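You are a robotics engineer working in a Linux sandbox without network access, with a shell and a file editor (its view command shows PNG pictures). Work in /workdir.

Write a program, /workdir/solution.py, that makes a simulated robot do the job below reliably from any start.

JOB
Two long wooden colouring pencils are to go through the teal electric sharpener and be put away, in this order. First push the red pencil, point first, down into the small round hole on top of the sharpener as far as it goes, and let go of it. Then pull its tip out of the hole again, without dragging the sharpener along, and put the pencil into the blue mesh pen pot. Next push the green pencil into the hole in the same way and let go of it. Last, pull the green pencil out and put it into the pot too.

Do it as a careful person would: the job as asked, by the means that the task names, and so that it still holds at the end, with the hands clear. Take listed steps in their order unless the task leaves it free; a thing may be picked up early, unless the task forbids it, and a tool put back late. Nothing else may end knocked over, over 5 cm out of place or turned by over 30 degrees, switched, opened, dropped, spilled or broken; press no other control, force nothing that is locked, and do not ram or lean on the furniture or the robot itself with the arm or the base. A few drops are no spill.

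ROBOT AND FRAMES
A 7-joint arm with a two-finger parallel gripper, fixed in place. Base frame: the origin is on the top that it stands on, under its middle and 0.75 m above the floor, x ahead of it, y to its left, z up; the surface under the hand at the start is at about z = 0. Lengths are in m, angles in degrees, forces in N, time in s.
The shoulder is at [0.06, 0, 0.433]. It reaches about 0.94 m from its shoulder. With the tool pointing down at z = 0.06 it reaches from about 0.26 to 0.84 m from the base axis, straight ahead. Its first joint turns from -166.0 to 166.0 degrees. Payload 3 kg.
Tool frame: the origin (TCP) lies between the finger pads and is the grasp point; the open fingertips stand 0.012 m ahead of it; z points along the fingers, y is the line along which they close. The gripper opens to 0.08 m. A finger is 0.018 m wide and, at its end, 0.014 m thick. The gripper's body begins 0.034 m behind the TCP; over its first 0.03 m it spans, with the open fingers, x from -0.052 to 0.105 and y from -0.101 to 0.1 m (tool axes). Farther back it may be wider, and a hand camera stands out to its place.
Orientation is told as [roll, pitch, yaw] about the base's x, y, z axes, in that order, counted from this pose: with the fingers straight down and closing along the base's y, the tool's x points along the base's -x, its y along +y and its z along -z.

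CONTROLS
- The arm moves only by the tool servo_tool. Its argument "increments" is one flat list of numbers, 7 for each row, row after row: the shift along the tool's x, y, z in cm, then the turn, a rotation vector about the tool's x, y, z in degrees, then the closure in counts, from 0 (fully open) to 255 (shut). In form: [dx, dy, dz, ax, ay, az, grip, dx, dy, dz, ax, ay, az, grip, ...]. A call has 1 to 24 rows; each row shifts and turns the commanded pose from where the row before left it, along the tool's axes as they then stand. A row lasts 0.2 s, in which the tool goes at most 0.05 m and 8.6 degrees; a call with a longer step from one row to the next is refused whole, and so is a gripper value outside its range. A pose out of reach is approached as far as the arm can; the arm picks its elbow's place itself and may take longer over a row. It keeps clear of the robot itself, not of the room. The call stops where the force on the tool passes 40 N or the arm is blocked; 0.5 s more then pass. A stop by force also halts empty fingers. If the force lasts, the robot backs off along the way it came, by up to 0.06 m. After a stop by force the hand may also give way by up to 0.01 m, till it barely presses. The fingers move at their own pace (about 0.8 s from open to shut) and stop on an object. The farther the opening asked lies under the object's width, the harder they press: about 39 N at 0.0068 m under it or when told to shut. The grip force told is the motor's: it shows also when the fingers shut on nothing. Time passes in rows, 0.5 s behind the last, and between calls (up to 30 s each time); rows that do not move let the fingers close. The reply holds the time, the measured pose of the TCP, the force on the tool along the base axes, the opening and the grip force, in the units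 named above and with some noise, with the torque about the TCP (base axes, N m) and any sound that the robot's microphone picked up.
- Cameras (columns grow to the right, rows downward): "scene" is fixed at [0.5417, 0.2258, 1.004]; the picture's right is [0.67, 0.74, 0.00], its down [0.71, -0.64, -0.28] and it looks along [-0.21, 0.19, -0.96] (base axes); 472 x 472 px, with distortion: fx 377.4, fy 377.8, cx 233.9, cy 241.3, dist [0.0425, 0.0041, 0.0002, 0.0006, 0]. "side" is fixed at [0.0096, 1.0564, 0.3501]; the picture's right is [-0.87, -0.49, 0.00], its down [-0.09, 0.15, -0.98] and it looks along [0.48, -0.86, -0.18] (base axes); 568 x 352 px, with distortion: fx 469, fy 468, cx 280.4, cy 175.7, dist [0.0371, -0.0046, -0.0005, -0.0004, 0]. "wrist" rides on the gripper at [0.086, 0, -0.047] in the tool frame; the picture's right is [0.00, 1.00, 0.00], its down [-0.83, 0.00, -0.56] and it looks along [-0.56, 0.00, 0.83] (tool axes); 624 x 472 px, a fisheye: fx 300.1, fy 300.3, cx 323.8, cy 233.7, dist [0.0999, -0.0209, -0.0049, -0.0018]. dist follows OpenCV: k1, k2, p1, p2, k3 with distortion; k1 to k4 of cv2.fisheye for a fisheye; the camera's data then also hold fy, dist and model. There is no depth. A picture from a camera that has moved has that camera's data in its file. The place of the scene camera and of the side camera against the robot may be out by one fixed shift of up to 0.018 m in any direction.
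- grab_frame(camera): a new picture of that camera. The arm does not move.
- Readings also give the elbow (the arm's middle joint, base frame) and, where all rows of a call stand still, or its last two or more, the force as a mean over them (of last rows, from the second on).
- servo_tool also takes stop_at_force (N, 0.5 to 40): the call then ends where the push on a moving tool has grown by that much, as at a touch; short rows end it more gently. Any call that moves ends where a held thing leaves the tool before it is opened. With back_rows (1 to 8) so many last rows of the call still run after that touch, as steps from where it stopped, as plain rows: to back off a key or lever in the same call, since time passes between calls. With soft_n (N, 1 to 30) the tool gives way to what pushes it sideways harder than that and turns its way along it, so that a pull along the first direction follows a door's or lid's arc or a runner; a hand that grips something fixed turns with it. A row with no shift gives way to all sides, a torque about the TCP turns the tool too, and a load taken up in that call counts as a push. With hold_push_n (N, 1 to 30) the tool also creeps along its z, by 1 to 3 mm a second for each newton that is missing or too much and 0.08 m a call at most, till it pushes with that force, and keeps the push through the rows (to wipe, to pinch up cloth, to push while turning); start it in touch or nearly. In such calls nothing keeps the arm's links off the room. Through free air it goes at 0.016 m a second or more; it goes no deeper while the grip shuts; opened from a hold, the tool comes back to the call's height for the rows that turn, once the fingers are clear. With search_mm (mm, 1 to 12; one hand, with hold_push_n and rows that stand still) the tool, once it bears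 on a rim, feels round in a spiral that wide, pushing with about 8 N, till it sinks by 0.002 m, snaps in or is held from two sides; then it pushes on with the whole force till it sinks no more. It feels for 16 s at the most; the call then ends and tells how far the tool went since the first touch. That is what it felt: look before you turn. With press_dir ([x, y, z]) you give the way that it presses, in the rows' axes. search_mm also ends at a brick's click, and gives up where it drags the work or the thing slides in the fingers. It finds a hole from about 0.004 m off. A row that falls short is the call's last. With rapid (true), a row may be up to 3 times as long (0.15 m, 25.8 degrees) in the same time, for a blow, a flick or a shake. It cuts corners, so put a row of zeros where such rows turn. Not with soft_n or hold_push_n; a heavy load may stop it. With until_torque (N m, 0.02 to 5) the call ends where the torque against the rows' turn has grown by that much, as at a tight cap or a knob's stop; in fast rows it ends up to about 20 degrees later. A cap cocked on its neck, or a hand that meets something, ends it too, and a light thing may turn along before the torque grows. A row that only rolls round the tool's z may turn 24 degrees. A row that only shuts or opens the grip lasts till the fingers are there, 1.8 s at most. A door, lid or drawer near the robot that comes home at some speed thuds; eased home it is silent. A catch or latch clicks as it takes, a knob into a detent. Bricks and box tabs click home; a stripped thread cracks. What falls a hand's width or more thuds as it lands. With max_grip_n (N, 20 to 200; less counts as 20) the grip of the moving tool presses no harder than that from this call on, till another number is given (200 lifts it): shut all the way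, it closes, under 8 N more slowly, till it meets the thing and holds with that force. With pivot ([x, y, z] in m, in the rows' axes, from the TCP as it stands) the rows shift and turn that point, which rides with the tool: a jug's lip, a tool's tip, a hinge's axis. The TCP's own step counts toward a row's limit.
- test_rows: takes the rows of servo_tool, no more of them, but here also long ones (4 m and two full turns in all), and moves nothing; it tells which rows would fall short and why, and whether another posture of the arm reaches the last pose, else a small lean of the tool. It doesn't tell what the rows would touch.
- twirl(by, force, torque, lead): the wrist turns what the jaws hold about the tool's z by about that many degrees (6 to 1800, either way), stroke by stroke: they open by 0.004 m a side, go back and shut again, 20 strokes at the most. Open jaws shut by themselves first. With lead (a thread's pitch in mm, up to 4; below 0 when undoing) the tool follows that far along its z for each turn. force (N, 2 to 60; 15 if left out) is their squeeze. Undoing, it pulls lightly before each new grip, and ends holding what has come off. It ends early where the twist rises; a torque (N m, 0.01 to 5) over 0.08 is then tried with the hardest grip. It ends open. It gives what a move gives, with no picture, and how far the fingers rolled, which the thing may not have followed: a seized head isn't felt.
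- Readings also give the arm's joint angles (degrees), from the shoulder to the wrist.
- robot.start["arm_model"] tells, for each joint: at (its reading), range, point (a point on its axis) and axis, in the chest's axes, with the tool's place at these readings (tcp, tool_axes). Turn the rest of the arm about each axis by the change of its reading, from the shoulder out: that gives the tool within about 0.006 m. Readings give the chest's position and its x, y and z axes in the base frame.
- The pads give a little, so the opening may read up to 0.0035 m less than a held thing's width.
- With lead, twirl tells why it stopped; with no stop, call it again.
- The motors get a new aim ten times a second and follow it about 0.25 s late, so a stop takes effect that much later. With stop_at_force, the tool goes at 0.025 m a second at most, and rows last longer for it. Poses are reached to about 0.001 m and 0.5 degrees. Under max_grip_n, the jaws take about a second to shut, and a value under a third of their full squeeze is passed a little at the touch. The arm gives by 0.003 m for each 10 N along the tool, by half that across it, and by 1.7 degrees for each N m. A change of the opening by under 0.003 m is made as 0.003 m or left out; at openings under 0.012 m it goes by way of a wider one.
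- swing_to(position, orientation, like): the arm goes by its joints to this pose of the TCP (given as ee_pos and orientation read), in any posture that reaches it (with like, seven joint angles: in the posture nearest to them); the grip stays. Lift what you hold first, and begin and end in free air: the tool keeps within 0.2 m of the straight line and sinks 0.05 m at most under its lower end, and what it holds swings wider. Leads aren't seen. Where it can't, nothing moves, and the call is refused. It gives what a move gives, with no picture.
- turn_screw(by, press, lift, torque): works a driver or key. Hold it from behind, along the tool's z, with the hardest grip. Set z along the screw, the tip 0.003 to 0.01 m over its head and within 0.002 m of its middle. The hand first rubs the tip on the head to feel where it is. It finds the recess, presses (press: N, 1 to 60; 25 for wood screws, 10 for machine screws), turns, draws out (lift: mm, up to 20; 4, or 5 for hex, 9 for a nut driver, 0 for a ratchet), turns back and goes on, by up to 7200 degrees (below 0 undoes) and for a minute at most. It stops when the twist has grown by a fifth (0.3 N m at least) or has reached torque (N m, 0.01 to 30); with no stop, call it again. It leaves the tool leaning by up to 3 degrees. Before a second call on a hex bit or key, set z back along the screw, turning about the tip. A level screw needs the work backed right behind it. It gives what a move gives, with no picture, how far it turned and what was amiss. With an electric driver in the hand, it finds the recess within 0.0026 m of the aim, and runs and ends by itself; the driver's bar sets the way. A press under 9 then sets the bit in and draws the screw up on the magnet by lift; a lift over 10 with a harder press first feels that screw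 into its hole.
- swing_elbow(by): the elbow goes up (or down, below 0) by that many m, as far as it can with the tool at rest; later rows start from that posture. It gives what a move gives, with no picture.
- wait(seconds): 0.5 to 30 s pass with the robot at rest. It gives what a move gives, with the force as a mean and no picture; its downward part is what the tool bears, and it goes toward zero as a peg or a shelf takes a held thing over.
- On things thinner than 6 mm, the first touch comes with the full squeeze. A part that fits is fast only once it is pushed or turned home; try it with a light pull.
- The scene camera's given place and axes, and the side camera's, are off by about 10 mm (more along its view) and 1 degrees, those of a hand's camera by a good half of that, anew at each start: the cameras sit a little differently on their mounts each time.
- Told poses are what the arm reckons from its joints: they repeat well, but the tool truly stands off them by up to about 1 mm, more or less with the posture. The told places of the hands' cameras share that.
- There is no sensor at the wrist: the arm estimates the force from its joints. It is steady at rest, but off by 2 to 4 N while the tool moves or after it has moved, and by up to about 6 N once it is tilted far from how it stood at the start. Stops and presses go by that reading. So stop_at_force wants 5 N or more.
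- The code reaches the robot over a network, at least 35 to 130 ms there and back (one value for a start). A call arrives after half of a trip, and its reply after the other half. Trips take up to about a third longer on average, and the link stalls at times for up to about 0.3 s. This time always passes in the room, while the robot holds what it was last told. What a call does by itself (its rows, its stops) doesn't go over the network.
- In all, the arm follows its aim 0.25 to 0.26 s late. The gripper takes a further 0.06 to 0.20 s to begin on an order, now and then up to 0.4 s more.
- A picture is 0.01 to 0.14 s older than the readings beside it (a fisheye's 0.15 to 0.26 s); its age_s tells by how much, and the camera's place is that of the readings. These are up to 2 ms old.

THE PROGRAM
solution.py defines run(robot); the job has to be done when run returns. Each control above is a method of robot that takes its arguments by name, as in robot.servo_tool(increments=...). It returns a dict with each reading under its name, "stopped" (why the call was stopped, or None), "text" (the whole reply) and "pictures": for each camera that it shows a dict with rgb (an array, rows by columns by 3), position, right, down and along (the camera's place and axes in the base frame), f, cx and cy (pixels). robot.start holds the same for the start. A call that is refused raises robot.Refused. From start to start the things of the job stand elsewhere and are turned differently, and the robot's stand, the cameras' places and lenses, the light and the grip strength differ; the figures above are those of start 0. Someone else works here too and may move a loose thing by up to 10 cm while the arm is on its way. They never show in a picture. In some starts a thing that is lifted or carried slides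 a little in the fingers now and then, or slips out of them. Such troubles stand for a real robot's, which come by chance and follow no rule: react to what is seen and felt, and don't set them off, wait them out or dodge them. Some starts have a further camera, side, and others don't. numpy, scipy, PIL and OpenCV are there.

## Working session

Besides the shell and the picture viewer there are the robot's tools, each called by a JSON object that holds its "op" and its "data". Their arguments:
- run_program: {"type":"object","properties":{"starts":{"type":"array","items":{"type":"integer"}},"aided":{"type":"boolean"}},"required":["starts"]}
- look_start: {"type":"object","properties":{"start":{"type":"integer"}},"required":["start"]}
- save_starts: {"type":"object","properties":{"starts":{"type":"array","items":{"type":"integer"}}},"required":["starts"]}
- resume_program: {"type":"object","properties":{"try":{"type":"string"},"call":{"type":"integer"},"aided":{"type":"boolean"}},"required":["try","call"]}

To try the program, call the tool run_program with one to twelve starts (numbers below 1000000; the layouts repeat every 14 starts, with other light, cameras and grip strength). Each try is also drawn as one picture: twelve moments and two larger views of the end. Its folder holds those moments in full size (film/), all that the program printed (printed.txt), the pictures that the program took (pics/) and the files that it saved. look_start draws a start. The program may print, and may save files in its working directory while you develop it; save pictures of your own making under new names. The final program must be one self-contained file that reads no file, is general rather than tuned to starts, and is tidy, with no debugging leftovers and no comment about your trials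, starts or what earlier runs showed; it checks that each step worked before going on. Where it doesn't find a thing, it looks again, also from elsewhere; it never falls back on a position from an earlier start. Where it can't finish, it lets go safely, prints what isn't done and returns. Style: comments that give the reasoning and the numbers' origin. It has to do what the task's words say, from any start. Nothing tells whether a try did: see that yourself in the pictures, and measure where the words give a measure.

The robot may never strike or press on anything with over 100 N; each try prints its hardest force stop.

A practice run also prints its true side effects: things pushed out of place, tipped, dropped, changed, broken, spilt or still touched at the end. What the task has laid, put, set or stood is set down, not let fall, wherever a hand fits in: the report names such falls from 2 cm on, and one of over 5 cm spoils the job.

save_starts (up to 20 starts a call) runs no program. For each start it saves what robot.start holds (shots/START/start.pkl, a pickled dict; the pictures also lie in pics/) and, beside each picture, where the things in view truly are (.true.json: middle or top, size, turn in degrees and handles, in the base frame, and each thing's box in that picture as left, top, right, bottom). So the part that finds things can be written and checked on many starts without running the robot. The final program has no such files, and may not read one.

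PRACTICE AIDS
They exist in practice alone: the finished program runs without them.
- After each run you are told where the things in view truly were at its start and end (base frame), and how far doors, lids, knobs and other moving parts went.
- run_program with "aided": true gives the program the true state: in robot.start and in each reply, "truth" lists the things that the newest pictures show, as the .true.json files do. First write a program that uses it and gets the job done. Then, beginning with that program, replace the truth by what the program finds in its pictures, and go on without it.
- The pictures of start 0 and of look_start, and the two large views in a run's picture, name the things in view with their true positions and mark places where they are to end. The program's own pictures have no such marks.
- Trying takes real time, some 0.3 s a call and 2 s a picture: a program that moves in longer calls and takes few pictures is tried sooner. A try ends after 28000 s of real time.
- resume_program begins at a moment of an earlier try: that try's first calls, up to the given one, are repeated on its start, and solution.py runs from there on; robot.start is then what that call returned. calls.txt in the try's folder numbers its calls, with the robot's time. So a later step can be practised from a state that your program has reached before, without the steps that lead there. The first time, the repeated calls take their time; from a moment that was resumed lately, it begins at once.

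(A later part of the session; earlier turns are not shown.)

```bash
cd /workdir && cat src/d_held.py src/e_arm.py src/f_world.py
```

```text
def stick_out(held):
    """How far the held pencil's point stands out from the middle of the pads."""
    return -held.tip[0] / held.axis[0]


def measure_held(view, colour, tcp, axes, believed):
    """The pencil between the pads, in the tool frame; None if it is not seen there.

    The pads keep it in the tool's x-z plane, and the camera looks along that plane.
    The bearings of the two painted ends tell how it has turned and slid.
    """
    eye = (view.pose()[0] - tcp) @ axes
    bearings = np.radians(np.arange(14, 100, 0.1))      # from the tool's -x towards its z
    rays = np.column_stack([-np.cos(bearings), 0 * bearings, np.sin(bearings)])
    across = np.arange(-0.0088, 0.0089, 0.0004)

    def strip(pencil, tints):
        """For each bearing: the pencil's x, and the tints on and beside it for shifts of up to 3 mm."""
        away = np.array([-pencil.axis[2], 0, pencil.axis[0]])
        reach = np.clip((pencil.tip - eye) @ away / np.maximum(rays @ away, 1e-3), 0.03, np.linalg.norm(pencil.tip - eye))
        line = eye * [1, 0, 1] + reach[:, None] * rays
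        points = tcp + (line[:, None] + across[:, None] * [0, 1, 0]) @ axes.T
        values = np.dstack([view.sample(tint, points) for tint in tints])
        core, flank = (cv2.blur(values, (n, 1)).reshape(values.shape) for n in (11, 3))
        return line[:, 0], core[:, 15:-15], flank[:, 1:-29], flank[:, 29:-1]

    def shape(x):
        """From its slope in the plane, the point's distance from the pads and its depth in them."""
        axis = np.array([np.cos(x[0]), 0, -np.sin(x[0])])
        return Pencil(np.array([0, 0, x[2]]) - x[1] * axis, axis)

    def fit(*ends):
        """The pencil that has its ends at these bearings and is least changed; and the misfit."""
        def misfit(x):
            tip, axis = shape(x)
            rim = 0.0033 * np.array([-axis[2], 0, axis[0]])     # the outline is one edge of each end
            edges = np.array([tip + LENGTH * axis + rim, tip + CONE * axis - rim])[:len(ends)] - eye
            errors = (np.arctan2(edges[:, 2], -edges[:, 0]) - ends) / np.radians([0.4, 0.2])[:len(ends)]
            return np.r_[errors, (x - start) / [0.1, 0.004, 0.0015]]
        result = least_squares(misfit, start, x_scale=[0.1, 0.01, 0.01])
        return shape(result.x), result.cost

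    out = stick_out(believed)
    start = np.array([-np.arcsin(believed.axis[2]), out, believed.tip[2] + out * believed.axis[2]])
    x, core, _, _ = strip(believed, [colour])
    paint, near = core[:, 7, 0], np.flatnonzero(x > 0.004)
    strength = np.percentile(paint[near[:80]], 80)
    if strength < 0.15:
        return None
    back_end = bearings[near[np.argmax(np.cumsum(paint[near] - 0.55 * strength))]]
    rough, _ = fit(back_end)

    # Seen at a grazing angle the far part mirrors the desk.  So any warm colour counts there
    # that is no blend of those on its two sides, unless it is that of the other pencil.
    other, least = ('green', 0.05) if colour == 'red' else ('red', 0.2)
    x, core, left, right = strip(rough, ['warm', other, colour])
    contrast = np.min([np.linalg.norm(core - left - t * (right - left), axis=-1) for t in np.linspace(0, 1, 21)], 0)
    contrast *= (core[..., 0] > 0.12) & (core[..., 1] < least)
    far = np.flatnonzero(x < -0.02)[::-1]
    end = peak(np.cumsum(np.minimum(contrast[far], 0.14) - 0.07, 0))[0] if len(far) else 0
    if end < 20:
        return rough
    pencil, misfit = fit(back_end, bearings[far[end]])
    if misfit > 3:      # clutter behind the far end: the near end alone is good to some 10 mm
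        return rough
    # The far end's sideways offset takes up what the calibration has left.
    profile = contrast[far[end - 19:end - 2]].mean(0)
    weight = np.maximum(profile - 0.7 * profile.max(), 1e-9)
    return Pencil(pencil.tip + [0, weight @ across[15:-15] / weight.sum(), 0], pencil.axis)


def line_scores(views, colour, tips, axes, stations):
    """How much more of the colour lies on each of many lines than 5.5 mm beside it: (lines, stations)."""
    points = tips[:, None] + stations[:, None] * axes[:, None]
    total = 0
    for view in views:
        side = unit(np.cross(axes[:, None], points - view.pose()[0]))
        left, a, b, right = (view.sample(colour, points + t * side) for t in (-0.0055, -0.002, 0.002, 0.0055))
        total = total + (a + b - left - right) / 2
    return total / len(views)


def best_line(views, colour, tips, axes, stations):
    """The mean of the lines that fit about equally well, and their score."""
    scores = line_scores(views, colour, tips, axes, stations).mean(1)
    weight = np.maximum(scores - 0.9 * scores.max(), 1e-12)
    return Pencil(weight @ tips / weight.sum(), unit(weight @ axes)), scores.max()


def find_standing(views, colour, mouth):
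    """The pencil that stands in the sharpener, or None."""
    # The bore is wider than a pencil, which so leans up to some 9 degrees about the bore's top.
    throat = mouth - 0.012 * UP
    leans = np.arange(-0.22, 0.221, 0.008)
    axes = unit(lattice(leans, leans, [1.0]))
    (_, axis), score = best_line(views, colour, throat + 0 * axes, axes, np.arange(0.04, 0.14, 0.007))
    stations = np.arange(0.04, 0.21, 0.001)
    profile = line_scores(views, colour, throat[None], axis[None], stations)[0]
    top = stations[np.argmax(np.cumsum(profile - 0.5 * score))]
    return Pencil(throat + (top - LENGTH) * axis, axis) if score > SEEN['upright'] else None


def find_potted(views, colour, pot):
    """The pencil that stands in the pot, or None."""
    feet, rests = (disc(at_height(pot, z), POT_R - 0.001, step) for z, step in ((POT_FLOOR, 0.009), (POT_H, 0.004)))
    tips = np.repeat(feet, len(rests), 0)
    axes = unit(np.tile(rests, (len(feet), 1)) - tips)
    pencil, score = best_line(views, colour, tips, axes, np.arange(0.03, 0.17, 0.012))
    return pencil if score > SEEN['upright'] else None


# ---------------------------------------------------------------- the arm

class Kinematics:
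    """The arm's joints, as robot.start describes them."""

    def __init__(self, start):
        model = start['arm_model']
        chest, axes = np.array(start['chest position']), np.array(start['chest axes']).T
        self.readings, self.limits = np.array(model['at']), np.array(model['range'])
        self.points, self.axes = np.array(model['point']) @ axes.T + chest, unit(np.array(model['axis']) @ axes.T)
        self.tcp, self.tool = axes @ model['tcp'] + chest, axes @ np.array(model['tool_axes']).T

    def forward(self, joints):
        """The tool's place and axes, and the Jacobian."""
        R, shift, points, axes = np.eye(3), np.zeros(3), [], []
        for point, axis, step in zip(self.points, self.axes,
                                     turn(self.axes * np.radians(joints - self.readings)[:, None])):
            points.append(R @ point + shift)
            axes.append(R @ axis)
            shift, R = shift + R @ (point - step @ point), R @ step
        tcp = R @ self.tcp + shift
        return tcp, R @ self.tool, np.vstack([np.cross(axes, tcp - points).T, np.transpose(axes)])

    def posture(self, tcp, axes):
        """Joint angles with the elbow up that reach the pose with room to spare; or None."""
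        bearing = azimuth_of(tcp - self.points[1])
        # The hand's heading, counted from the way that the arm points.
        heading = (azimuth_of(np.cross(UP, axes[:, 1])) - bearing + 180) % 360 - 180
        if axes[2, 2] < -0.7:       # fingers down: the last joint alone sets the heading
            joints = np.array([bearing, 35, 0, 115, 0, 30, (45 - heading) % 360 - 225])
        else:                       # fingers level: the wrist is bent to one side
            side = np.sign(heading)
            joints = np.array([bearing - 20 * side, 30, 0, 120, 90 * side, 77, 25 * side])
        low, high = self.limits[:, 0] + [5, 5, 5, 20, 5, 5, 5], self.limits[:, 1] - 5
        weights = np.array([1, 1, 1, 0.3, 0.3, 0.3])     # a radian counts as 0.3 m
        for _ in range(60):
            joints = np.clip(joints, low, high)
            place, tool, jacobian = self.forward(joints)
            error = weights * np.r_[tcp - place, rotvec_of(axes @ tool.T)]
            if np.linalg.norm(error) < 5e-4:
                return joints
            J = weights[:, None] * jacobian
            step = np.degrees(J.T @ np.linalg.solve(J @ J.T + 1e-4 * np.eye(6), error))
            joints = joints + step * min(1, 15 / np.abs(step).max())
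        return None


class Arm:
    """The robot's controls in terms of poses; each move is checked."""
    TOLD_ZERO = np.diag([-1.0, 1.0, -1.0])      # tool axes at orientation [0, 0, 0]

    def __init__(self, robot):
        self.robot, self.kinematics, self.mount = robot, Kinematics(robot.start), Mount()
        self.closure = 0
        self.held = None        # the pencil in the fingers, in the tool frame
        self._read(robot.start)

    def _read(self, reply):
        self.tcp = np.array(reply['ee_pos'])
        self.axes = Rotation.from_euler('xyz', reply['orientation'], degrees=True).as_matrix() @ self.TOLD_ZERO
        self.joints, self.width = np.array(reply['joint angles']), reply['width']
        if self.held and self.width < 0.003:
            self.held = None
            raise Setback('the pencil slipped out of the fingers')
        return reply['stopped']

    def move(self, tcp, axes=None, step=0.03, guard=None):
        """Go straight, `step` m a row.  With `guard` (N), tell whether a touch ended the move."""
        shift = tcp - self.tcp
        spin = np.zeros(3) if axes is None else rotvec_of(self.axes.T @ axes)
        n = int(max(np.linalg.norm(shift) / step, np.degrees(np.linalg.norm(spin)) / 6)) + 1
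        rows = [[*(100 * shift / n @ self.axes @ turn(spin * k / n)), *np.degrees(spin / n), self.closure]
                for k in range(n)]
        options = dict(stop_at_force=guard) if guard else {}
        for k in range(0, n, 24):
            stopped = self._read(self.robot.servo_tool(increments=np.ravel(rows[k:k + 24]).tolist(), **options))
            if stopped and guard and 'force' in stopped:
                return True
            if stopped:
                raise Setback('the arm was stopped: ' + stopped)
        if not guard and np.linalg.norm(tcp - self.tcp) > 0.012:
            raise Setback('the arm fell short of its aim')
        return False

    def swing(self, tcp, axes, joints=None, splits=2):
        """Go by the joints.  A swing that is refused as too roundabout is made in two halves."""
        joints = self.kinematics.posture(tcp, axes) if joints is None else joints
        if joints is None:
            raise Setback('a pose is out of reach')
        orientation = Rotation.from_matrix(axes @ self.TOLD_ZERO).as_euler('xyz', degrees=True)
        try:
            reply = self.robot.swing_to(position=tcp.tolist(), orientation=orientation.tolist(), like=joints.tolist())
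        except self.robot.Refused as refusal:
            if not splits:
                raise Setback(f'the arm cannot swing there: {refusal}') from None
            half = (self.joints + joints) / 2
            self.swing((self.tcp + tcp) / 2, self.kinematics.forward(half)[1], half, splits - 1)
            self.swing(tcp, axes, joints, splits - 1)
            return
        if self._read(reply):
            raise Setback('the arm was stopped: ' + reply['stopped'])

    def rise(self):
        """Up to where swings begin and end."""
        if self.tcp[2] < TRAVEL_Z - 0.01:
            self.move(at_height(self.tcp, TRAVEL_Z))

    def travel(self, tcp, axes):
        """Up, over and down to a pose."""
        self.rise()
        self.swing(at_height(tcp, TRAVEL_Z), axes)
        self.move(tcp, axes)

    def set_jaws(self, opening):
        self.closure = round(255 * (1 - opening / 0.08))
        if opening > 0:
            self.held = None
        self._read(self.robot.servo_tool(increments=[0, 0, 0, 0, 0, 0, self.closure] * 3))

    def grip(self, pencil):
        """Shut the fingers on a pencil that lies between them."""
        self.set_jaws(0)
        if not 0.0045 < self.width < 0.0095:        # a pencil reads 6 to 8 mm
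            width = self.width
            self.set_jaws(0.03)
            raise Setback(f'the fingers shut at {1000 * width:.1f} mm, not on one pencil')
        tip, axis = (pencil.tip - self.tcp) @ self.axes, pencil.axis @ self.axes
        self.held = Pencil(tip * [1, 0, 1], unit(axis * [1, 0, 1]))

    def look(self):
        # The picture is up to 0.26 s old, so the arm has to have been still for that long.
        self._read(self.robot.wait(seconds=0.5))
        return View(self.robot.grab_frame(camera='wrist')['pictures']['wrist'], self.mount.error)


def hand_points(tcp, axes, opening):
    """Points that fill the hand and wrist in that pose."""
    tips, roots = opening / 2 + 0.016, opening / 2 + 0.035
    boxes = [((-0.032, 0.032), (-0.101, 0.101), (-0.11, -0.034)),      # the gripper's body
             ((-0.052, 0.105), (-0.025, 0.025), (-0.09, -0.03)),       # camera and connector
             ((-0.05, 0.05), (-0.05, 0.05), (-0.2, -0.11)),            # wrist
             ((-0.01, 0.01), (-roots, roots), (-0.034, -0.012)),       # fingers
             ((-0.01, 0.01), (-tips, tips), (-0.012, 0.012))]
    points = [lattice(*[np.linspace(a, b, int((b - a) / 0.014) + 2) for a, b in box]) for box in boxes]
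    return tcp + np.vstack(points) @ axes.T


# ---------------------------------------------------------------- the desk

class Desk:
    """What a round of pictures from above tells of the desk."""
    HALF = 0.45         # the pictures cover this much round their centre

    def __init__(self, views, overview, centre):
        self.views, self.overview, self.centre = views, overview, centre
        self.mouth = find_mouth(views, centre, self.HALF)
        self.pot = find_pot(views, centre, self.HALF)
        if self.mouth is None or self.pot is None:
            raise Setback('the sharpener is not seen' if self.mouth is None else 'the pot is not seen')
        # The sharpener's outline, 6 cm up: teal, and no view sees the desk through it.
        points = square(self.mouth, 0.1, 0.004, 0.06).reshape(-1, 3)
        solid = self.shown('teal', points, 0.15) & ~self.shown('warm', points, 0.4) & (apart(points, self.mouth) < 0.1)
        self.outline = cKDTree(np.vstack([points[solid], self.mouth])[:, :2] - self.mouth[:2])
        potted = {colour: find_potted(views, colour, self.pot) for colour in ('red', 'green')}
        self.potted = {colour: pencil for colour, pencil in potted.items() if pencil}

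    def shown(self, tint, points, least):
        return np.max([view.sample(tint, points) for view in self.views], 0) > least

    def clearance(self, points):
        """Least distance from these points to the sharpener, the pot's wall and the pencils in it."""
        z = points[:, 2]
        gaps = [np.hypot(self.outline.query(points[:, :2] - self.mouth[:2])[0], np.maximum(z - MOUTH_Z, 0)),
                np.hypot(apart(points, self.pot) - POT_R, np.maximum(z - POT_H, 0))]
        for tip, axis in self.potted.values():
            nearest = tip + np.clip((points - tip) @ axis, 0, LENGTH)[:, None] * axis
            gaps.append(np.linalg.norm(points - nearest, axis=1) - PENCIL_R)
        return np.min(gaps)

    def doubt(self, points):
        """Share of the points that are not known to be in free air.

        A point is free if a camera sees the desk, or coloured things on it, through that
        point.  The lamp, the wall and the robot's stand are all grey, white or black.
        """
        free = self.shown('warm', points, 0.4)
        free |= (points[:, 2] > 0.15) & (self.overview.sample('warm', points) > 0.4)    # too coarse lower down
        return 1 - free.mean()

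    def bare_places(self):
        """Ways to lay a pencil on bare desk, with costs that favour the most open ones."""
        points = square(self.centre, self.HALF, 0.004, PENCIL_R)
        clutter = cKDTree(points[~self.shown('desk', points, 0.4)])
        middles = points[::7, ::7].reshape(-1, 3)
        places = []
        # Turned so against the arm, it can be laid and taken either way round by the last joint.
        for off in (-15, -45, -75, 150, 180):
            axes = level(azimuth_of(middles.T) + off)
            shafts = middles[:, None] + np.linspace(-0.5, 0.5, 15)[:, None] * LENGTH * axes[:, None]
            rooms = clutter.query(shafts, distance_upper_bound=0.1)[0].min(1).clip(max=0.06)
            costs = 1000 * (0.06 - rooms) + 100 * np.abs(np.linalg.norm(middles, axis=1) - 0.55)
            places += [(cost, Pencil(shaft[0], axis))
                       for cost, room, shaft, axis in zip(costs, rooms, shafts, axes) if room > 0.015]
        return sorted(places, key=lambda place: place[0])[:150]
```

```bash
cd /workdir && cat src/g_job.py; cat dev/wrap.py
```

```text
# ---------------------------------------------------------------- the job

def holding_pose(held, wanted, heading):
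    """The tool pose, fingers towards `heading`, that brings the held pencil to the wanted place."""
    axes = attitude(heading, 90 - SLANT)
    axes = turn_onto(axes @ held.axis, wanted.axis) @ axes
    return wanted.tip - axes @ held.tip, axes


def lookout_pose(target, heading):
    """Short of the target and beside it, with the target near the middle of the picture."""
    return at_height(target - 0.14 * level(heading) + 0.06 * level(heading + 90), TRAVEL_Z), attitude(heading, 54)


class Job:
    PICK_OPENING = 0.026        # 9 mm to spare on each side of a pencil
    # The best hold: near the back end, so the hand stays above the pot and what is in it,
    # yet with enough of that end left for the camera to measure.
    BEST_AXIS = np.array([np.cos(np.radians(SLANT)), 0, -np.sin(np.radians(SLANT))])
    BEST_HOLD = Pencil([0, 0, 0.003] - 0.14 * BEST_AXIS, BEST_AXIS)

    def __init__(self, robot):
        self.arm = Arm(robot)
        self.sharpened = set()
        self.desk = None
        self.setbacks = 0
        pictures = robot.start['pictures']
        self.overview = View(pictures['scene'])
        first = [self.overview, View(pictures['wrist'])]
        seen = [p for p in (find(first, self.arm.tcp, 0.7) for find in (find_mouth, find_pot)) if p is not None]
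        # Look round the middle of the arm's reach, on the side where the things are.
        self.centre = 0.55 * level(azimuth_of(sum(seen) if seen else self.arm.tcp))

    # ---- looking

    def survey(self):
        """Look at the desk from three sides; after a setback, from three other ones."""
        arm = self.arm
        self.desk = None
        arm.rise()
        if not arm.held:
            arm.set_jaws(0.08)
        arm.move(at_height(arm.tcp, SURVEY_Z))
        views = []
        # The hand leans differently in the three, or the camera's height on its mount would not show.
        sides = ((100, 190, 280), (320, 230, 135))[self.setbacks % 2]
        for side, lean, out in zip(sides, (0, 40, 5), (0.085, -0.05, 0.085)):
            heading = azimuth_of(self.centre) + side
            arm.swing(at_height(self.centre + out * level(heading), SURVEY_Z), attitude(heading, lean))
            views.append(arm.look())
        if len(arm.mount.views) < 3:
            arm.mount.learn(views)
        self.desk = Desk(views, self.overview, self.centre)

    def check_unmoved(self, view, near):
        """The plan holds only while the sharpener and the pot stand where they stood."""
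        for name, find, known in (('sharpener', find_mouth, self.desk.mouth), ('pot', find_pot, self.desk.pot)):
            found = find([view], near, 0.17)
            if found is not None and apart(found, near) < 0.2 and apart(found, known) > 0.02:
                raise Setback(f'the {name} has been moved')

    def look_at_held(self, colour):
        """A new picture; it also tells how the pencil sits in the fingers by now."""
        arm = self.arm
        view = arm.look()
        held = measure_held(view, colour, arm.tcp, arm.axes, arm.held)
        if held is None:
            raise Setback('the pencil is not seen in the fingers')
        arm.held = held
        view.blank(Pencil(arm.tcp + arm.axes @ held.tip, arm.axes @ held.axis))
        if not self.fit_for_work(colour):
            raise Setback('the pencil has slid too far in the fingers')
        return view

    def look_ahead(self, find, known, heading):
        """On the way to the sharpener or the pot: where it stands now, seen clear of fingers and pencil."""
        arm = self.arm
        arm.rise()
        arm.swing(*lookout_pose(known, heading))
        view = arm.look()
        arm.mount.learn([view])
        found = find([view], known, 0.13)
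        if found is None or apart(found, known) > 0.012:
            raise Setback('it is no longer where it was')
        return found

    # ---- planning

    def least_stick_out(self, colour):
        """Over the pot, or next to a pencil in it, the hand has to be higher than over the sharpener."""
        return 0.125 if colour in self.sharpened or self.desk.potted else 0.095

    def fit_for_work(self, colour):
        """Turned too far in the fingers, the pencil hides its own point from the camera."""
        held = self.arm.held
        slant = np.degrees(np.arctan2(-held.axis[2], held.axis[0]))
        return (-4 < slant < (30 if colour in self.sharpened else 23)
                and self.least_stick_out(colour) - 0.012 < stick_out(held) < LENGTH - 0.01)

    def choose(self, options, margin=0.015, wariness=200):
        """The cheapest option (cost, choice, tool poses, further points) with clear, reachable poses.

        Each mm by which the hand comes nearer than `margin` to a thing costs 10; with all
        of the hand where no picture has shown free air, it would cost `wariness`.
        """
        rated = []
        for cost, choice, poses, points in options:
            hand = np.vstack([hand_points(*pose, self.PICK_OPENING) for pose in poses])
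            room = self.desk.clearance(np.vstack([hand, *points]))
            if room > margin / 5:
                cost += 10000 * max(margin - room, 0) + wariness * self.desk.doubt(hand[hand[:, 2] > 0.03])
                rated.append((cost, choice, poses))
        for _, choice, poses in sorted(rated, key=lambda option: option[0]):
            if all(self.arm.kinematics.posture(at_height(tcp, z), axes) is not None
                   for tcp, axes in poses for z in {tcp[2], TRAVEL_Z}):
                return choice
        raise Setback('there is no clear way for the hand')

    def grasp_pose(self, pencil, out, way):
        """Fingertips on the desk, `out` from the point; the camera over the back end if `way` is 1."""
        axes = attitude(azimuth_of(way * pencil.axis), -SLANT)
        height = 0.012 * np.cos(np.radians(SLANT)) + 0.009 * np.sin(np.radians(SLANT))   # fingertip's corner
        return at_height(pencil.tip + out * pencil.axis + 0.002 * way * pencil.axis, height), axes

    def plan_grasp(self, colour, pencil, ways=(1, -1)):
        """Where along the pencil to take it, and which way round.

        The gripper is 0.2 m wide and comes down to 4 cm above the desk.  Where that rules out
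        a hold fit for the work, any other hold serves to take the pencil to a roomier place.
        """
        def option(out, way):
            tcp, axes = self.grasp_pose(pencil, out, way)
            feet = lattice([-0.01, 0, 0.01], [-0.028, -0.02, -0.012, 0.012, 0.02, 0.028], [0.012]) @ axes.T + tcp
            final = way == 1 and self.least_stick_out(colour) - 1e-6 < out < 0.146
            # Costs are in mm of distance from the ideal hold; laying the pencil down counts as 80.
            cost = 1000 * abs(out - 0.135) if final else 80 + 200 * abs(out - LENGTH / 2)
            cost += 300 * np.mean(~self.desk.shown('desk', feet * [1, 1, 0], 0.4))
            return cost, (out, way), [(tcp, axes)], []

        return self.choose((option(out, way) for way in ways for out in np.arange(0.03, 0.161, 0.005)), 0.025, 1000)

    def headings(self, target):
        """Headings for the level hand with their costs.  The wrist is most at ease about 55 degrees off the arm."""
        best = (55, 40, 70)[self.setbacks % 3]
        return [(azimuth_of(target - self.arm.kinematics.points[1]) + side * off, abs(off - best) + 10 * (side > 0))
                for side in (-1, 1) for off in range(25, 100, 15)]

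    def heading_at_sharpener(self, held):
        mouth = self.desk.mouth
        return self.choose(
            (cost, heading, [lookout_pose(mouth, heading),
                             *(holding_pose(held, Pencil(mouth + z * UP, UP), heading) for z in (0.06, -BORE_DEPTH))], [])
            for heading, cost in self.headings(mouth))

    # ---- on the desk

    def touch_desk(self, tcp, axes):
        """Lower the hand from nearby till it touches the desk, which should be with the TCP at `tcp`."""
        arm = self.arm
        if arm.move(tcp + 0.004 * UP, axes, step=0.005, guard=10) and arm.tcp[2] > tcp[2] + 0.007:
            raise Setback('something is in the way above the desk')
        for _ in range(3):      # the force reading is rough: a stop that comes too high is tried again
            arm.move(at_height(tcp, tcp[2] - 0.003), step=0.0005, guard=5)
            if arm.tcp[2] < tcp[2] + 0.002:
                break

    def pick_up(self, colour):
        arm = self.arm
        pencil = find_lying(self.desk.views, colour, self.centre, Desk.HALF)
        if pencil is None:
            raise Setback('the pencil is not seen')
        out, way = self.plan_grasp(colour, pencil)

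        def still_there(found):
            if found is None or apart(found.tip, pencil.tip) > 0.02:
                raise Setback('the pencil is no longer where it was')
            return found

        # Leaning by 34 degrees, the hand has its camera look straight down, from 0.097 m to its side.
        axes = attitude(azimuth_of(way * pencil.axis), 34)
        arm.travel(at_height(pencil.tip + (LENGTH / 2 - 0.045 * way) * pencil.axis, 0.23), axes)
        view = arm.look()
        arm.mount.learn([view])
        pencil = still_there(measure_lying(view, colour, pencil.tip + LENGTH / 2 * pencil.axis, azimuth_of(pencil.axis)))
        self.check_unmoved(view, pencil.tip + out * pencil.axis)
        out, way = self.plan_grasp(colour, pencil, [way])
        tcp, axes = self.grasp_pose(pencil, out, way)

        arm.move(at_height(tcp, 0.18), axes)
        view = arm.look()
        still_there(follow_lying(view, colour, pencil))
        self.check_unmoved(view, tcp)
        arm.set_jaws(self.PICK_OPENING)
        if arm.move(at_height(tcp, 0.07), axes, guard=10):
            raise Setback('something is in the way above the pencil')
        pencil = still_there(follow_lying(arm.look(), colour, pencil))
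        self.touch_desk(*self.grasp_pose(pencil, out, way))
        arm.grip(pencil)
        arm.move(arm.tcp + 0.02 * UP, step=0.005)

    def lay_down(self):
        """Set the held pencil down where the hand has room all along it."""
        arm, held = self.arm, self.arm.held
        way = np.sign(held.axis[0])
        # The hand may tip no further than at a pick, or its camera would touch the desk.
        slant = np.clip(np.degrees(np.arcsin(-way * held.axis[2])), -SLANT, SLANT)

        def option(cost, pencil):
            axes = attitude(azimuth_of(way * pencil.axis), -slant)
            ends = np.array([held.tip, held.tip + LENGTH * held.axis]) @ axes.T
            lowest = min(ends[:, 2].min() - PENCIL_R, hand_points(0, axes, 0)[:, 2].min())
            pose = at_height(pencil.tip - ends[0], -lowest), axes
            return cost, pose, [pose, self.grasp_pose(pencil, 0.135, 1)], []

        tcp, axes = self.choose((option(*place) for place in self.desk.bare_places()), 0.035, 1000)
        arm.travel(at_height(tcp, 0.2), axes)
        self.check_unmoved(arm.look(), tcp)
        arm.move(tcp + 0.05 * UP, axes)
        self.touch_desk(tcp, axes)
        arm.set_jaws(self.PICK_OPENING)
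        arm.move(arm.tcp + 0.02 * UP, step=0.01)

    # ---- at the sharpener

    def find_mouth_again(self, views):
        """From close by, where fingers and pencil cover much of the funnel, and at times all of it."""
        known = self.desk.mouth
        mouth = find_mouth(views, known, 0, hidden=4)
        if mouth is not None and apart(mouth, known) < 0.006:
            self.desk.mouth = mouth
        elif share(views, 'teal', disc(known, 0.006), 0.15) > 0.3 or share(views, 'yellow', disc(known, 0.02), 0.45) > 0.15:
            raise Setback('the sharpener is no longer where it was')
        return self.desk.mouth

    def aim_at_mouth(self, colour, heading):
        """Bring the pencil upright over the funnel, by pictures that show both."""
        arm = self.arm
        gap = 0.06
        for _ in range(6):
            view = self.look_at_held(colour)
            mouth = self.find_mouth_again([view])
            miss = apart(arm.tcp + arm.axes @ arm.held.tip, mouth)
            upright = angle_between(arm.axes @ arm.held.axis, UP) < 2
            if gap < 0.02 and miss < 0.0013 and upright:        # the bore leaves 1.3 mm of play
                return
            if miss < 0.008:
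                gap = 0.015
            arm.move(*holding_pose(arm.held, Pencil(mouth + gap * UP, UP), heading), step=0.015)
        if gap > 0.02 or miss > 0.003:      # the funnel still takes up that much
            raise Setback('the point does not settle over the hole')

    def push_in(self, colour):
        """Push the pencil to the bottom of the hole and let go of it.  Returns the hand's heading."""
        arm = self.arm
        heading = self.heading_at_sharpener(arm.held)
        self.desk.mouth = self.look_ahead(find_mouth, self.desk.mouth, heading)
        arm.move(*holding_pose(arm.held, Pencil(self.desk.mouth + 0.06 * UP, UP), heading))
        self.aim_at_mouth(colour, heading)

        aim, axes = arm.tcp, arm.axes

        def sunk(depth):
            """The TCP's place with the point that deep in the hole."""
            return at_height(aim, MOUTH_Z - depth - (axes @ arm.held.tip)[2])

        if arm.move(sunk(0.01), axes, step=0.003, guard=12) and arm.tcp[2] > sunk(0.005)[2]:
            raise Setback('the point has missed the hole')
        # Some 20 mm down, the shaft's shoulder may catch on the bore's edge.  A slow push of
        # about 10 N gets it past; failing that, it is tried again a little to each side.
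        for aside in (0 * UP, *(0.0012 * level(heading + np.arange(0, 360, 90)))):
            arm.move(sunk(0.013) + aside, axes, step=0.003, guard=12)
            arm.move(sunk(BORE_DEPTH - 0.006) + aside, axes, step=0.001, guard=16)
            if arm.tcp[2] < sunk(BORE_DEPTH - 0.009)[2]:
                break
        else:
            raise Setback('the pencil did not go into the hole')
        if not arm.move(arm.tcp - 0.022 * UP, step=0.001, guard=10):
            raise Setback('the bottom of the hole was not felt')
        arm.set_jaws(0.07)
        return heading

    def look_at_standing(self, colour, heading, travel):
        """Measure the free-standing pencil from two places just behind it."""
        arm = self.arm
        tcp, axes = holding_pose(self.BEST_HOLD, Pencil(self.desk.mouth - BORE_DEPTH * UP, UP), heading)
        behind = tcp - 0.05 * level(heading) + 0.03 * UP
        if travel:
            self.desk.mouth = self.look_ahead(find_mouth, self.desk.mouth, heading)
            arm.move(behind + 0.03 * UP - 0.03 * level(heading), axes)
        else:
            arm.move(arm.tcp - 0.04 * level(heading))
        views = []
        for side in (-0.025, 0.025):
            arm.move(behind + side * axes[:, 1], axes)
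            views.append(arm.look())
        pencil = find_standing(views, colour, self.find_mouth_again(views))
        if pencil is None:
            raise Setback('the pencil does not stand in the sharpener')
        return pencil

    def pull_out(self, colour, pencil, heading):
        """Take the standing pencil and draw it out along its own line."""
        arm = self.arm
        # The pencil leans as far as the bore allows.  Pushed any further, it would lever the
        # sharpener over, so the fingers meet where they bring it part of the way upright.
        across = level(heading + 90)
        axis = unit(pencil.axis - 0.4 * (pencil.axis @ across) * across)
        throat = pencil.tip + 0.025 * pencil.axis
        pencil = Pencil(throat - 0.025 * axis, axis)
        tcp, axes = holding_pose(self.BEST_HOLD, pencil, heading)
        arm.move(tcp - 0.04 * axes[:, 2], axes)
        arm.move(tcp, axes, step=0.015)
        arm.grip(pencil)
        # It comes out freely; any pull worth the name would be lifting the sharpener.
        if arm.move(arm.tcp + (BORE_DEPTH + 0.02) * axis, step=0.004, guard=12):
            arm.set_jaws(0.07)
            raise Setback('the pencil is stuck in the sharpener')
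        self.find_mouth_again([self.look_at_held(colour)])

    # ---- at the pot

    def put_away(self, colour):
        """Stand the pencil on the pot's floor, leaning a little, so that it settles away from the hand."""
        arm, desk = self.arm, self.desk

        def standing(heading, lean, aside, height=0.0):
            """The point stays near the pot's middle line, where an error in the hold matters least."""
            axis = np.cos(np.radians(lean)) * UP + np.sin(np.radians(lean)) * level(heading)
            return Pencil(desk.pot + aside * level(heading + 90) - 0.005 * level(heading) + (POT_FLOOR + height) * UP, axis)

        def option(cost, *choice):
            tip, axis = standing(*choice)
            swept = tip + lattice(np.arange(0.01, LENGTH, 0.005), np.arange(0, 0.1, 0.005)) @ [axis, UP]
            return cost, choice, [lookout_pose(desk.pot, choice[0]), holding_pose(arm.held, Pencil(tip, axis), choice[0])], [swept]

        choice = self.choose(option(cost + 2 * (14 - lean) + 500 * abs(aside), heading, lean, aside)
                             for heading, cost in self.headings(desk.pot)
                             for lean in (14, 8) for aside in (0, -0.017, 0.017))
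        heading = choice[0]
        desk.pot = self.look_ahead(find_pot, desk.pot, heading)
        self.look_at_held(colour)

        def look_down():
            if pot_has_moved(self.look_at_held(colour), desk.pot):
                raise Setback('the pot is no longer where it was')

        for height in (0.18, 0.11):     # clear of a pencil in the pot, then just above the rim
            arm.move(*holding_pose(arm.held, standing(*choice, height), heading))
            look_down()
        tcp, axes = holding_pose(arm.held, standing(*choice), heading)
        arm.move(tcp + 0.11 * UP, axes)
        if arm.move(tcp + 0.012 * UP, axes, step=0.005, guard=7) and arm.tcp[2] > tcp[2] + 0.018:
            raise Setback('the pencil met something on its way into the pot')
        arm.move(tcp - 0.005 * UP, axes, step=0.001, guard=5)
        look_down()
        arm.set_jaws(self.PICK_OPENING)
        arm.move(arm.tcp - 0.05 * axes[:, 2] + 0.02 * UP, step=0.015)

    # ---- the whole

    def advance(self, colour):
        """Carry on with this pencil from wherever it is."""
        arm, desk = self.arm, self.desk
        if not arm.held and find_standing(desk.views, colour, desk.mouth):
            heading = self.heading_at_sharpener(self.BEST_HOLD)
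            self.pull_out(colour, self.look_at_standing(colour, heading, travel=True), heading)
        elif not arm.held:
            self.pick_up(colour)
        if not self.fit_for_work(colour):
            self.lay_down()
            return
        if colour not in self.sharpened:
            heading = self.push_in(colour)
            pencil = self.look_at_standing(colour, heading, travel=False)
            if pencil.tip[2] < MOUTH_Z - BORE_DEPTH + 0.009:
                self.sharpened.add(colour)
            self.pull_out(colour, pencil, heading)
        if colour not in self.sharpened:
            raise Setback('the pencil stood short of the bottom')
        self.put_away(colour)

    def finish(self, colour):
        """Work at this pencil till a look from above shows it in the pot.  Tells whether all went right."""
        for _ in range(12):
            try:
                if self.desk is None:
                    self.survey()
                if not self.arm.held and colour in self.desk.potted:
                    return colour in self.sharpened
                self.advance(colour)
            except Setback as setback:
                print(f'{colour} pencil: {setback}')
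                self.setbacks += 1
            self.desk = None
        return False

    def withdraw(self):
        """Leave nothing in the fingers, and the hand clear of everything."""
        try:
            if self.arm.held:
                self.survey()
                self.lay_down()
            self.arm.rise()
        except Setback as setback:
            print(f'The hand could not be cleared: {setback}')


def run(robot):
    job = Job(robot)
    for colour in ('red', 'green'):
        if not job.finish(colour):
            job.withdraw()
            print('Not done.')
            return
    print('Both pencils have been through the sharpener and stand in the pot.')


# ======== development wrapper (not part of the final program)
import pickle, sys, traceback, functools
_run = run
class _Spy:
    def __init__(s, robot):
        s.r = robot; s.start = robot.start; s.Refused = robot.Refused; s.log = [('start', robot.start)]; s.n = 0
    def __getattr__(s, name):
        def call(**kw):
            rep = getattr(s.r, name)(**kw); s.n += 1
            st = [f.name for f in traceback.extract_stack() if f.name in _STEPS]
            tag = '/'.join(st[-2:]) + ':' + name
            s.log.append((tag, rep))
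            if 'ee_pos' in rep and name != 'wait':
                print(' ', s.n, tag, rep['clock'], rep['ee_pos'], rep['orientation'], 'F', rep['wrist_force'], 'w', rep['width'], (rep['stopped'] or '')[:110], [l for l in rep['text'].split('\n') if 'sound' in l or 'hear' in l or 'micro' in l] or '')
            return rep
        return call
_STEPS = set('survey look_ahead pick_up lay_down push_in aim_at_mouth look_at_standing pull_out put_away touch_desk withdraw'.split())
def _fmt(x):
    if isinstance(x, Pencil): return 'P(%.1f %.1f %.1f | %.3f %.3f %.3f)' % (*x.tip * 1000, *x.axis)
    if isinstance(x, np.ndarray): return str(x.round(4)).replace('\n', '')
    if isinstance(x, (tuple, list)): return '(' + ','.join(map(_fmt, x)) + ')'
    return '%.3f' % x if isinstance(x, float) else str(x)
def _trace(f):
    @functools.wraps(f)
    def g(*a, **k):
        t = time.process_time(); r = f(*a, **k)
        print('    >', f.__name__, [x for x in a if isinstance(x, str)] or '', _fmt(r), '%.1fs' % (time.process_time() - t)); return r
    return g
def run(robot):
    out = sys.stdout; sys.stdout = open('out.txt', 'w', buffering=1)
    G = globals()
    for n in 'share find_mouth find_pot find_lying measure_lying follow_lying measure_held find_standing find_potted'.split(): G[n] = _trace(G[n])
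    for c, n in ((Job, 'choose'), ): setattr(c, n, _trace(getattr(c, n)))
    _l = Mount.learn
    def learn(s, v): _l(s, v); print('    > mount', (s.error[:3]*1000).round(1), np.degrees(s.error[3:]).round(2), len(s.views), len(s.pairs))
    Mount.learn = learn
    spy = _Spy(robot)
    try: _run(spy)
    except Exception: traceback.print_exc(file=sys.stdout)
    finally:
        pickle.dump(spy.log, open('log.pkl', 'wb')); sys.stdout.close(); sys.stdout = out
        print(''.join(l for l in open('out.txt') if l[0] != ' ')[-900:], 'calls', spy.n)
```

{"op": "run_program", "data": {"starts": [5,2,3,7,8,9], "aided": true}}

```text
start 5: the program ran to its end; ended at 312 s after 198 calls; force stops 1, the hardest at 40 N; side effects: none; picture: runs/012_start5/film.png
truly, at the start (base frame, m): blunt colouring pencil middle [0.604, 0.329, 0.004], turned -135.0 degrees; sharpener's mouth top [0.575, 0.174, 0.08], turned -9.0 degrees; pen pot middle [0.486, 0.533, 0.049], turned 61.0 degrees; colouring pencil middle [0.292, 0.274, 0.004], turned -135.0 degrees
truly, at the end (base frame, m): blunt colouring pencil middle [0.489, 0.548, 0.074], turned 157.0 degrees; sharpener's mouth top [0.575, 0.174, 0.08], turned -9.0 degrees; pen pot middle [0.486, 0.533, 0.049], turned 61.0 degrees; colouring pencil middle [0.478, 0.546, 0.076], turned 0.0 degrees; electric pencil sharpener middle [0.577, 0.192, 0.059], turned -9.0 degrees; left lamp head middle [0.694, -0.116, 0.332], turned to 0.0 degrees (shut 0.0, open -35.0); shavings tray middle [0.573, 0.161, 0.027], turned -9.0 degrees
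truly, parts that move: left lamp head turns from 0 (shut) to -35 (open) degrees: 0 at the start, 0 to 0 on the way, 0 at the end; left table drawer slides from 0 (shut) to 320 (open) mm: 0 at the start, 0 to 0 on the way, 0 at the end
Both pencils have been through the sharpener and stand in the pot.
 calls 197

start 2: the program ran to its end; ended at 394 s after 272 calls; force stops 0; side effects: none; picture: runs/012_start2/film.png
truly, at the start (base frame, m): blunt colouring pencil middle [0.604, 0.4, 0.004], turned -135.0 degrees; sharpener's mouth top [0.539, 0.198, 0.08], turned 58.0 degrees; pen pot middle [0.638, 0.607, 0.049], turned -89.0 degrees; colouring pencil middle [0.292, 0.345, 0.004], turned -135.0 degrees; left lamp head middle [0.694, -0.045, 0.332], turned to 0.0 degrees (shut 0.0, open -35.0); electric pencil sharpener middle [0.524, 0.207, 0.059], turned 58.0 degrees; shavings tray middle [0.55, 0.191, 0.027], turned 58.0 degrees; felt pen cap middle [0.427, 0.142, 0.006], turned -49.0 degrees; magenta felt pen cap middle [0.487, 0.082, 0.006], turned -50.0 degrees; sky felt pen middle [0.411, 0.092, 0.006], turned -49.0 degrees; navy felt pen middle [0.42, 0.082, 0.006], turned 41.0 degrees; forest felt pen middle [0.4, 0.1, 0.006], turned -49.0 degrees; felt pen middle [0.432, 0.071, 0.006], turned -49.0 degrees; raspberry felt pen middle [0.442, 0.062, 0.006], turned -50.0 degrees; lime felt pen middle [0.381, 0.12, 0.006], turned -49.0 degrees; felt pen middle [0.372, 0.13, 0.006], turned -48.0 degrees
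truly, at the end (base frame, m): blunt colouring pencil middle [0.639, 0.621, 0.074], turned 31.0 degrees; sharpener's mouth top [0.539, 0.198, 0.08], turned 58.0 degrees; pen pot middle [0.638, 0.607, 0.049], turned -89.0 degrees; colouring pencil middle [0.632, 0.621, 0.076], turned 31.0 degrees; left lamp head middle [0.694, -0.045, 0.332], turned to 0.0 degrees (shut 0.0, open -35.0); electric pencil sharpener middle [0.524, 0.207, 0.059], turned 58.0 degrees; shavings tray middle [0.55, 0.191, 0.027], turned 58.0 degrees
truly, parts that move: left lamp head turns from 0 (shut) to -35 (open) degrees: 0 at the start, 0 to 0 on the way, 0 at the end
green pencil: there is no clear way for the hand
green pencil: a pose is out of reach
green pencil: there is no clear way for the hand
green pencil: there is no clear way for the hand
green pencil: there is no clear way for the hand
green pencil: a pose is out of reach
green pencil: there is no clear way for the hand
green pencil: there is no clear way for the hand
green pencil: there is no clear way for the hand
green pencil: there is no clear way for the hand
green pencil: there is no clear way for the hand
Not done.
 calls 272

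start 3: the program ran to its end; ended at 327 s after 207 calls; force stops 0; side effects: none; picture: runs/012_start3/film.png
truly, at the start (base frame, m): blunt colouring pencil middle [0.604, 0.4, 0.004], turned -135.0 degrees; sharpener's mouth top [0.549, 0.251, 0.08], turned 126.0 degrees; pen pot middle [0.641, 0.609, 0.049], turned -174.0 degrees; colouring pencil middle [0.292, 0.345, 0.004], turned -135.0 degrees; felt pen middle [0.333, 0.171, 0.006], turned -48.0 degrees; wine felt pen middle [0.341, 0.16, 0.006], turned 42.0 degrees; felt pen middle [0.352, 0.151, 0.006], turned -48.0 degrees; felt pen cap middle [0.29, 0.133, 0.006], turned -48.0 degrees; felt pen middle [0.362, 0.142, 0.006], turned -48.0 degrees; wine felt pen cap middle [0.299, 0.122, 0.006], turned 42.0 degrees; felt pen cap middle [0.309, 0.113, 0.006], turned -48.0 degrees; felt pen middle [0.372, 0.13, 0.006], turned -48.0 degrees; electric pencil sharpener middle [0.535, 0.24, 0.059], turned 126.0 degrees; felt pen cap middle [0.319, 0.104, 0.006], turned -48.0 degrees; lime felt pen middle [0.381, 0.12, 0.006], turned -49.0 degrees; felt pen cap middle [0.427, 0.142, 0.006], turned -49.0 degrees
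truly, at the end (base frame, m): blunt colouring pencil middle [0.643, 0.623, 0.074], turned -83.0 degrees; sharpener's mouth top [0.549, 0.251, 0.08], turned 126.0 degrees; pen pot middle [0.641, 0.609, 0.049], turned -174.0 degrees; colouring pencil middle [0.635, 0.625, 0.076], turned 14.0 degrees; left lamp head middle [0.694, -0.045, 0.332], turned to 0.0 degrees (shut 0.0, open -35.0); electric pencil sharpener middle [0.535, 0.24, 0.059], turned 126.0 degrees; shavings tray middle [0.56, 0.259, 0.027], turned 126.0 degrees
truly, parts that move: left lamp head turns from 0 (shut) to -35 (open) degrees: 0 at the start, 0 to 0 on the way, 0 at the end; left table drawer slides from 0 (shut) to 320 (open) mm: 0 at the start, 0 to 0 on the way, 0 at the end
Both pencils have been through the sharpener and stand in the pot.
 calls 206

start 7: the program ran to its end; ended at 309 s after 199 calls; force stops 0; side effects: none; picture: runs/012_start7/film.png
truly, at the start (base frame, m): blunt colouring pencil middle [0.604, 0.4, 0.004], turned -135.0 degrees; sharpener's mouth top [0.581, 0.293, 0.08], turned 168.0 degrees; pen pot middle [0.571, 0.595, 0.049], turned -45.0 degrees; colouring pencil middle [0.292, 0.345, 0.004], turned -135.0 degrees; felt pen middle [0.333, 0.171, 0.006], turned -48.0 degrees; wine felt pen middle [0.341, 0.16, 0.006], turned 42.0 degrees; felt pen middle [0.352, 0.151, 0.006], turned -48.0 degrees; felt pen middle [0.362, 0.142, 0.006], turned -48.0 degrees; electric pencil sharpener middle [0.577, 0.276, 0.059], turned 168.0 degrees; felt pen cap middle [0.29, 0.133, 0.006], turned -48.0 degrees; felt pen middle [0.372, 0.13, 0.006], turned -48.0 degrees; wine felt pen cap middle [0.299, 0.122, 0.006], turned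 42.0 degrees; felt pen cap middle [0.309, 0.113, 0.006], turned -48.0 degrees; lime felt pen middle [0.381, 0.12, 0.006], turned -49.0 degrees; felt pen cap middle [0.427, 0.142, 0.006], turned -49.0 degrees; felt pen cap middle [0.319, 0.104, 0.006], turned -48.0 degrees
truly, at the end (base frame, m): blunt colouring pencil middle [0.571, 0.609, 0.073], turned 4.0 degrees; sharpener's mouth top [0.581, 0.293, 0.08], turned 168.0 degrees; pen pot middle [0.571, 0.595, 0.049], turned -45.0 degrees; colouring pencil middle [0.561, 0.609, 0.076], turned 105.0 degrees; left lamp head middle [0.694, -0.045, 0.332], turned to 0.0 degrees (shut 0.0, open -35.0); electric pencil sharpener middle [0.577, 0.276, 0.059], turned 168.0 degrees; shavings tray middle [0.583, 0.306, 0.027], turned 168.0 degrees
truly, parts that move: left lamp head turns from 0 (shut) to -35 (open) degrees: 0 at the start, 0 to 0 on the way, 0 at the end
Both pencils have been through the sharpener and stand in the pot.
 calls 198

start 8: the program ran to its end; ended at 282 s after 180 calls; force stops 11, the hardest at 60 N; side effects: left lamp head was changed; picture: runs/012_start8/film.png
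truly, at the start (base frame, m): blunt colouring pencil middle [0.604, 0.4, 0.004], turned -135.0 degrees; sharpener's mouth top [0.77, 0.094, 0.08], turned -67.0 degrees; pen pot middle [0.495, 0.562, 0.049], turned -140.0 degrees; colouring pencil middle [0.292, 0.345, 0.004], turned -135.0 degrees; felt pen middle [0.333, 0.171, 0.006], turned -48.0 degrees; wine felt pen middle [0.341, 0.16, 0.006], turned 42.0 degrees; felt pen middle [0.352, 0.151, 0.006], turned -48.0 degrees; felt pen middle [0.362, 0.142, 0.006], turned -48.0 degrees; felt pen cap middle [0.29, 0.133, 0.006], turned -48.0 degrees; wine felt pen cap middle [0.299, 0.122, 0.006], turned 42.0 degrees; felt pen middle [0.372, 0.13, 0.006], turned -48.0 degrees; felt pen cap middle [0.309, 0.113, 0.006], turned -48.0 degrees; lime felt pen middle [0.381, 0.12, 0.006], turned -49.0 degrees; felt pen cap middle [0.319, 0.104, 0.006], turned -48.0 degrees; felt pen cap middle [0.427, 0.142, 0.006], turned -49.0 degrees; felt pen cap middle [0.329, 0.092, 0.006], turned -48.0 degrees
truly, at the end (base frame, m): blunt colouring pencil middle [0.493, 0.575, 0.073], turned 45.0 degrees; sharpener's mouth top [0.77, 0.094, 0.08], turned -67.0 degrees; pen pot middle [0.495, 0.562, 0.049], turned -140.0 degrees; colouring pencil middle [0.489, 0.253, 0.004], turned -108.0 degrees; left lamp head middle [0.694, -0.045, 0.366], turned to -28.1 degrees (shut 0.0, open -35.0); eraser middle [0.594, 0.106, 0.006], turned -110.0 degrees; felt pen cap middle [0.427, 0.142, 0.006], turned -49.0 degrees; magenta felt pen cap middle [0.487, 0.082, 0.006], turned -50.0 degrees; pencil middle [0.69, 0.239, 0.004], turned -41.0 degrees; rust felt pen cap middle [0.504, 0.061, 0.006], turned -50.0 degrees; sky felt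 pen middle [0.411, 0.092, 0.006], turned -49.0 degrees; navy felt pen middle [0.42, 0.082, 0.006], turned 41.0 degrees; forest felt pen middle [0.4, 0.1, 0.006], turned -49.0 degrees; lime felt pen middle [0.381, 0.12, 0.006], turned -49.0 degrees; felt pen middle [0.432, 0.071, 0.006], turned -49.0 degrees; felt pen middle [0.372, 0.13, 0.006], turned -48.0 degrees
truly, parts that move: left lamp head turns from 0 (shut) to -35 (open) degrees: 0 at the start, -35 to 0 on the way, -28.1 at the end; left table drawer slides from 0 (shut) to 320 (open) mm: 0 at the start, 0 to 0 on the way, 0 at the end; left lamp switch turns from -12 (shut) to 12 (open) degrees: 12 at the start, 12 to 12 on the way, 12 at the end
 stopped: stopped in row 3: the force on the tool passed its limit at 42 N (the readings are from after the stop); the commanded pose is now the measured one
green pencil: the arm was stopped: stopped in row 3: the force on the tool passed its limit at 40 N (the readings are from after the stop); the commanded pose is now the measured one
green pencil: the arm was stopped: stopped in row 2: the force on the tool passed its limit at 40 N (the readings are from after the stop); the commanded pose is now the measured one
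green pencil: the arm was stopped: stopped in row 2: the force on the tool passed its limit at 40 N (the readings are from after the stop); the commanded pose is now the measured one
green pencil: the arm was stopped: stopped in row 2: the force on the tool passed its limit at 41 N (the readings are from after the stop); the commanded pose is now the measured one
Not done.
 calls 178

start 9: the program ran to its end; ended at 354 s after 216 calls; force stops 0; side effects: none; picture: runs/012_start9/film.png
truly, at the start (base frame, m): blunt colouring pencil middle [0.569, 0.365, 0.004], turned -135.0 degrees; sharpener's mouth top [0.522, 0.214, 0.08], turned -128.0 degrees; pen pot middle [0.707, 0.373, 0.049], turned 44.0 degrees; colouring pencil middle [0.256, 0.309, 0.004], turned -135.0 degrees; felt pen middle [0.297, 0.136, 0.006], turned -48.0 degrees; wine felt pen middle [0.306, 0.125, 0.006], turned 42.0 degrees
truly, at the end (base frame, m): blunt colouring pencil middle [0.714, 0.386, 0.074], turned -26.0 degrees; sharpener's mouth top [0.522, 0.214, 0.08], turned -128.0 degrees; pen pot middle [0.707, 0.373, 0.049], turned 44.0 degrees; colouring pencil middle [0.707, 0.39, 0.076], turned -27.0 degrees; electric pencil sharpener middle [0.537, 0.203, 0.059], turned -128.0 degrees; left lamp head middle [0.658, -0.081, 0.332], turned to 0.0 degrees (shut 0.0, open -35.0); shavings tray middle [0.512, 0.222, 0.027], turned -127.0 degrees
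truly, parts that move: left lamp head turns from 0 (shut) to -35 (open) degrees: 0 at the start, 0 to 0 on the way, 0 at the end
green pencil: the pencil is no longer where it was
Both pencils have been through the sharpener and stand in the pot.
 calls 215
```

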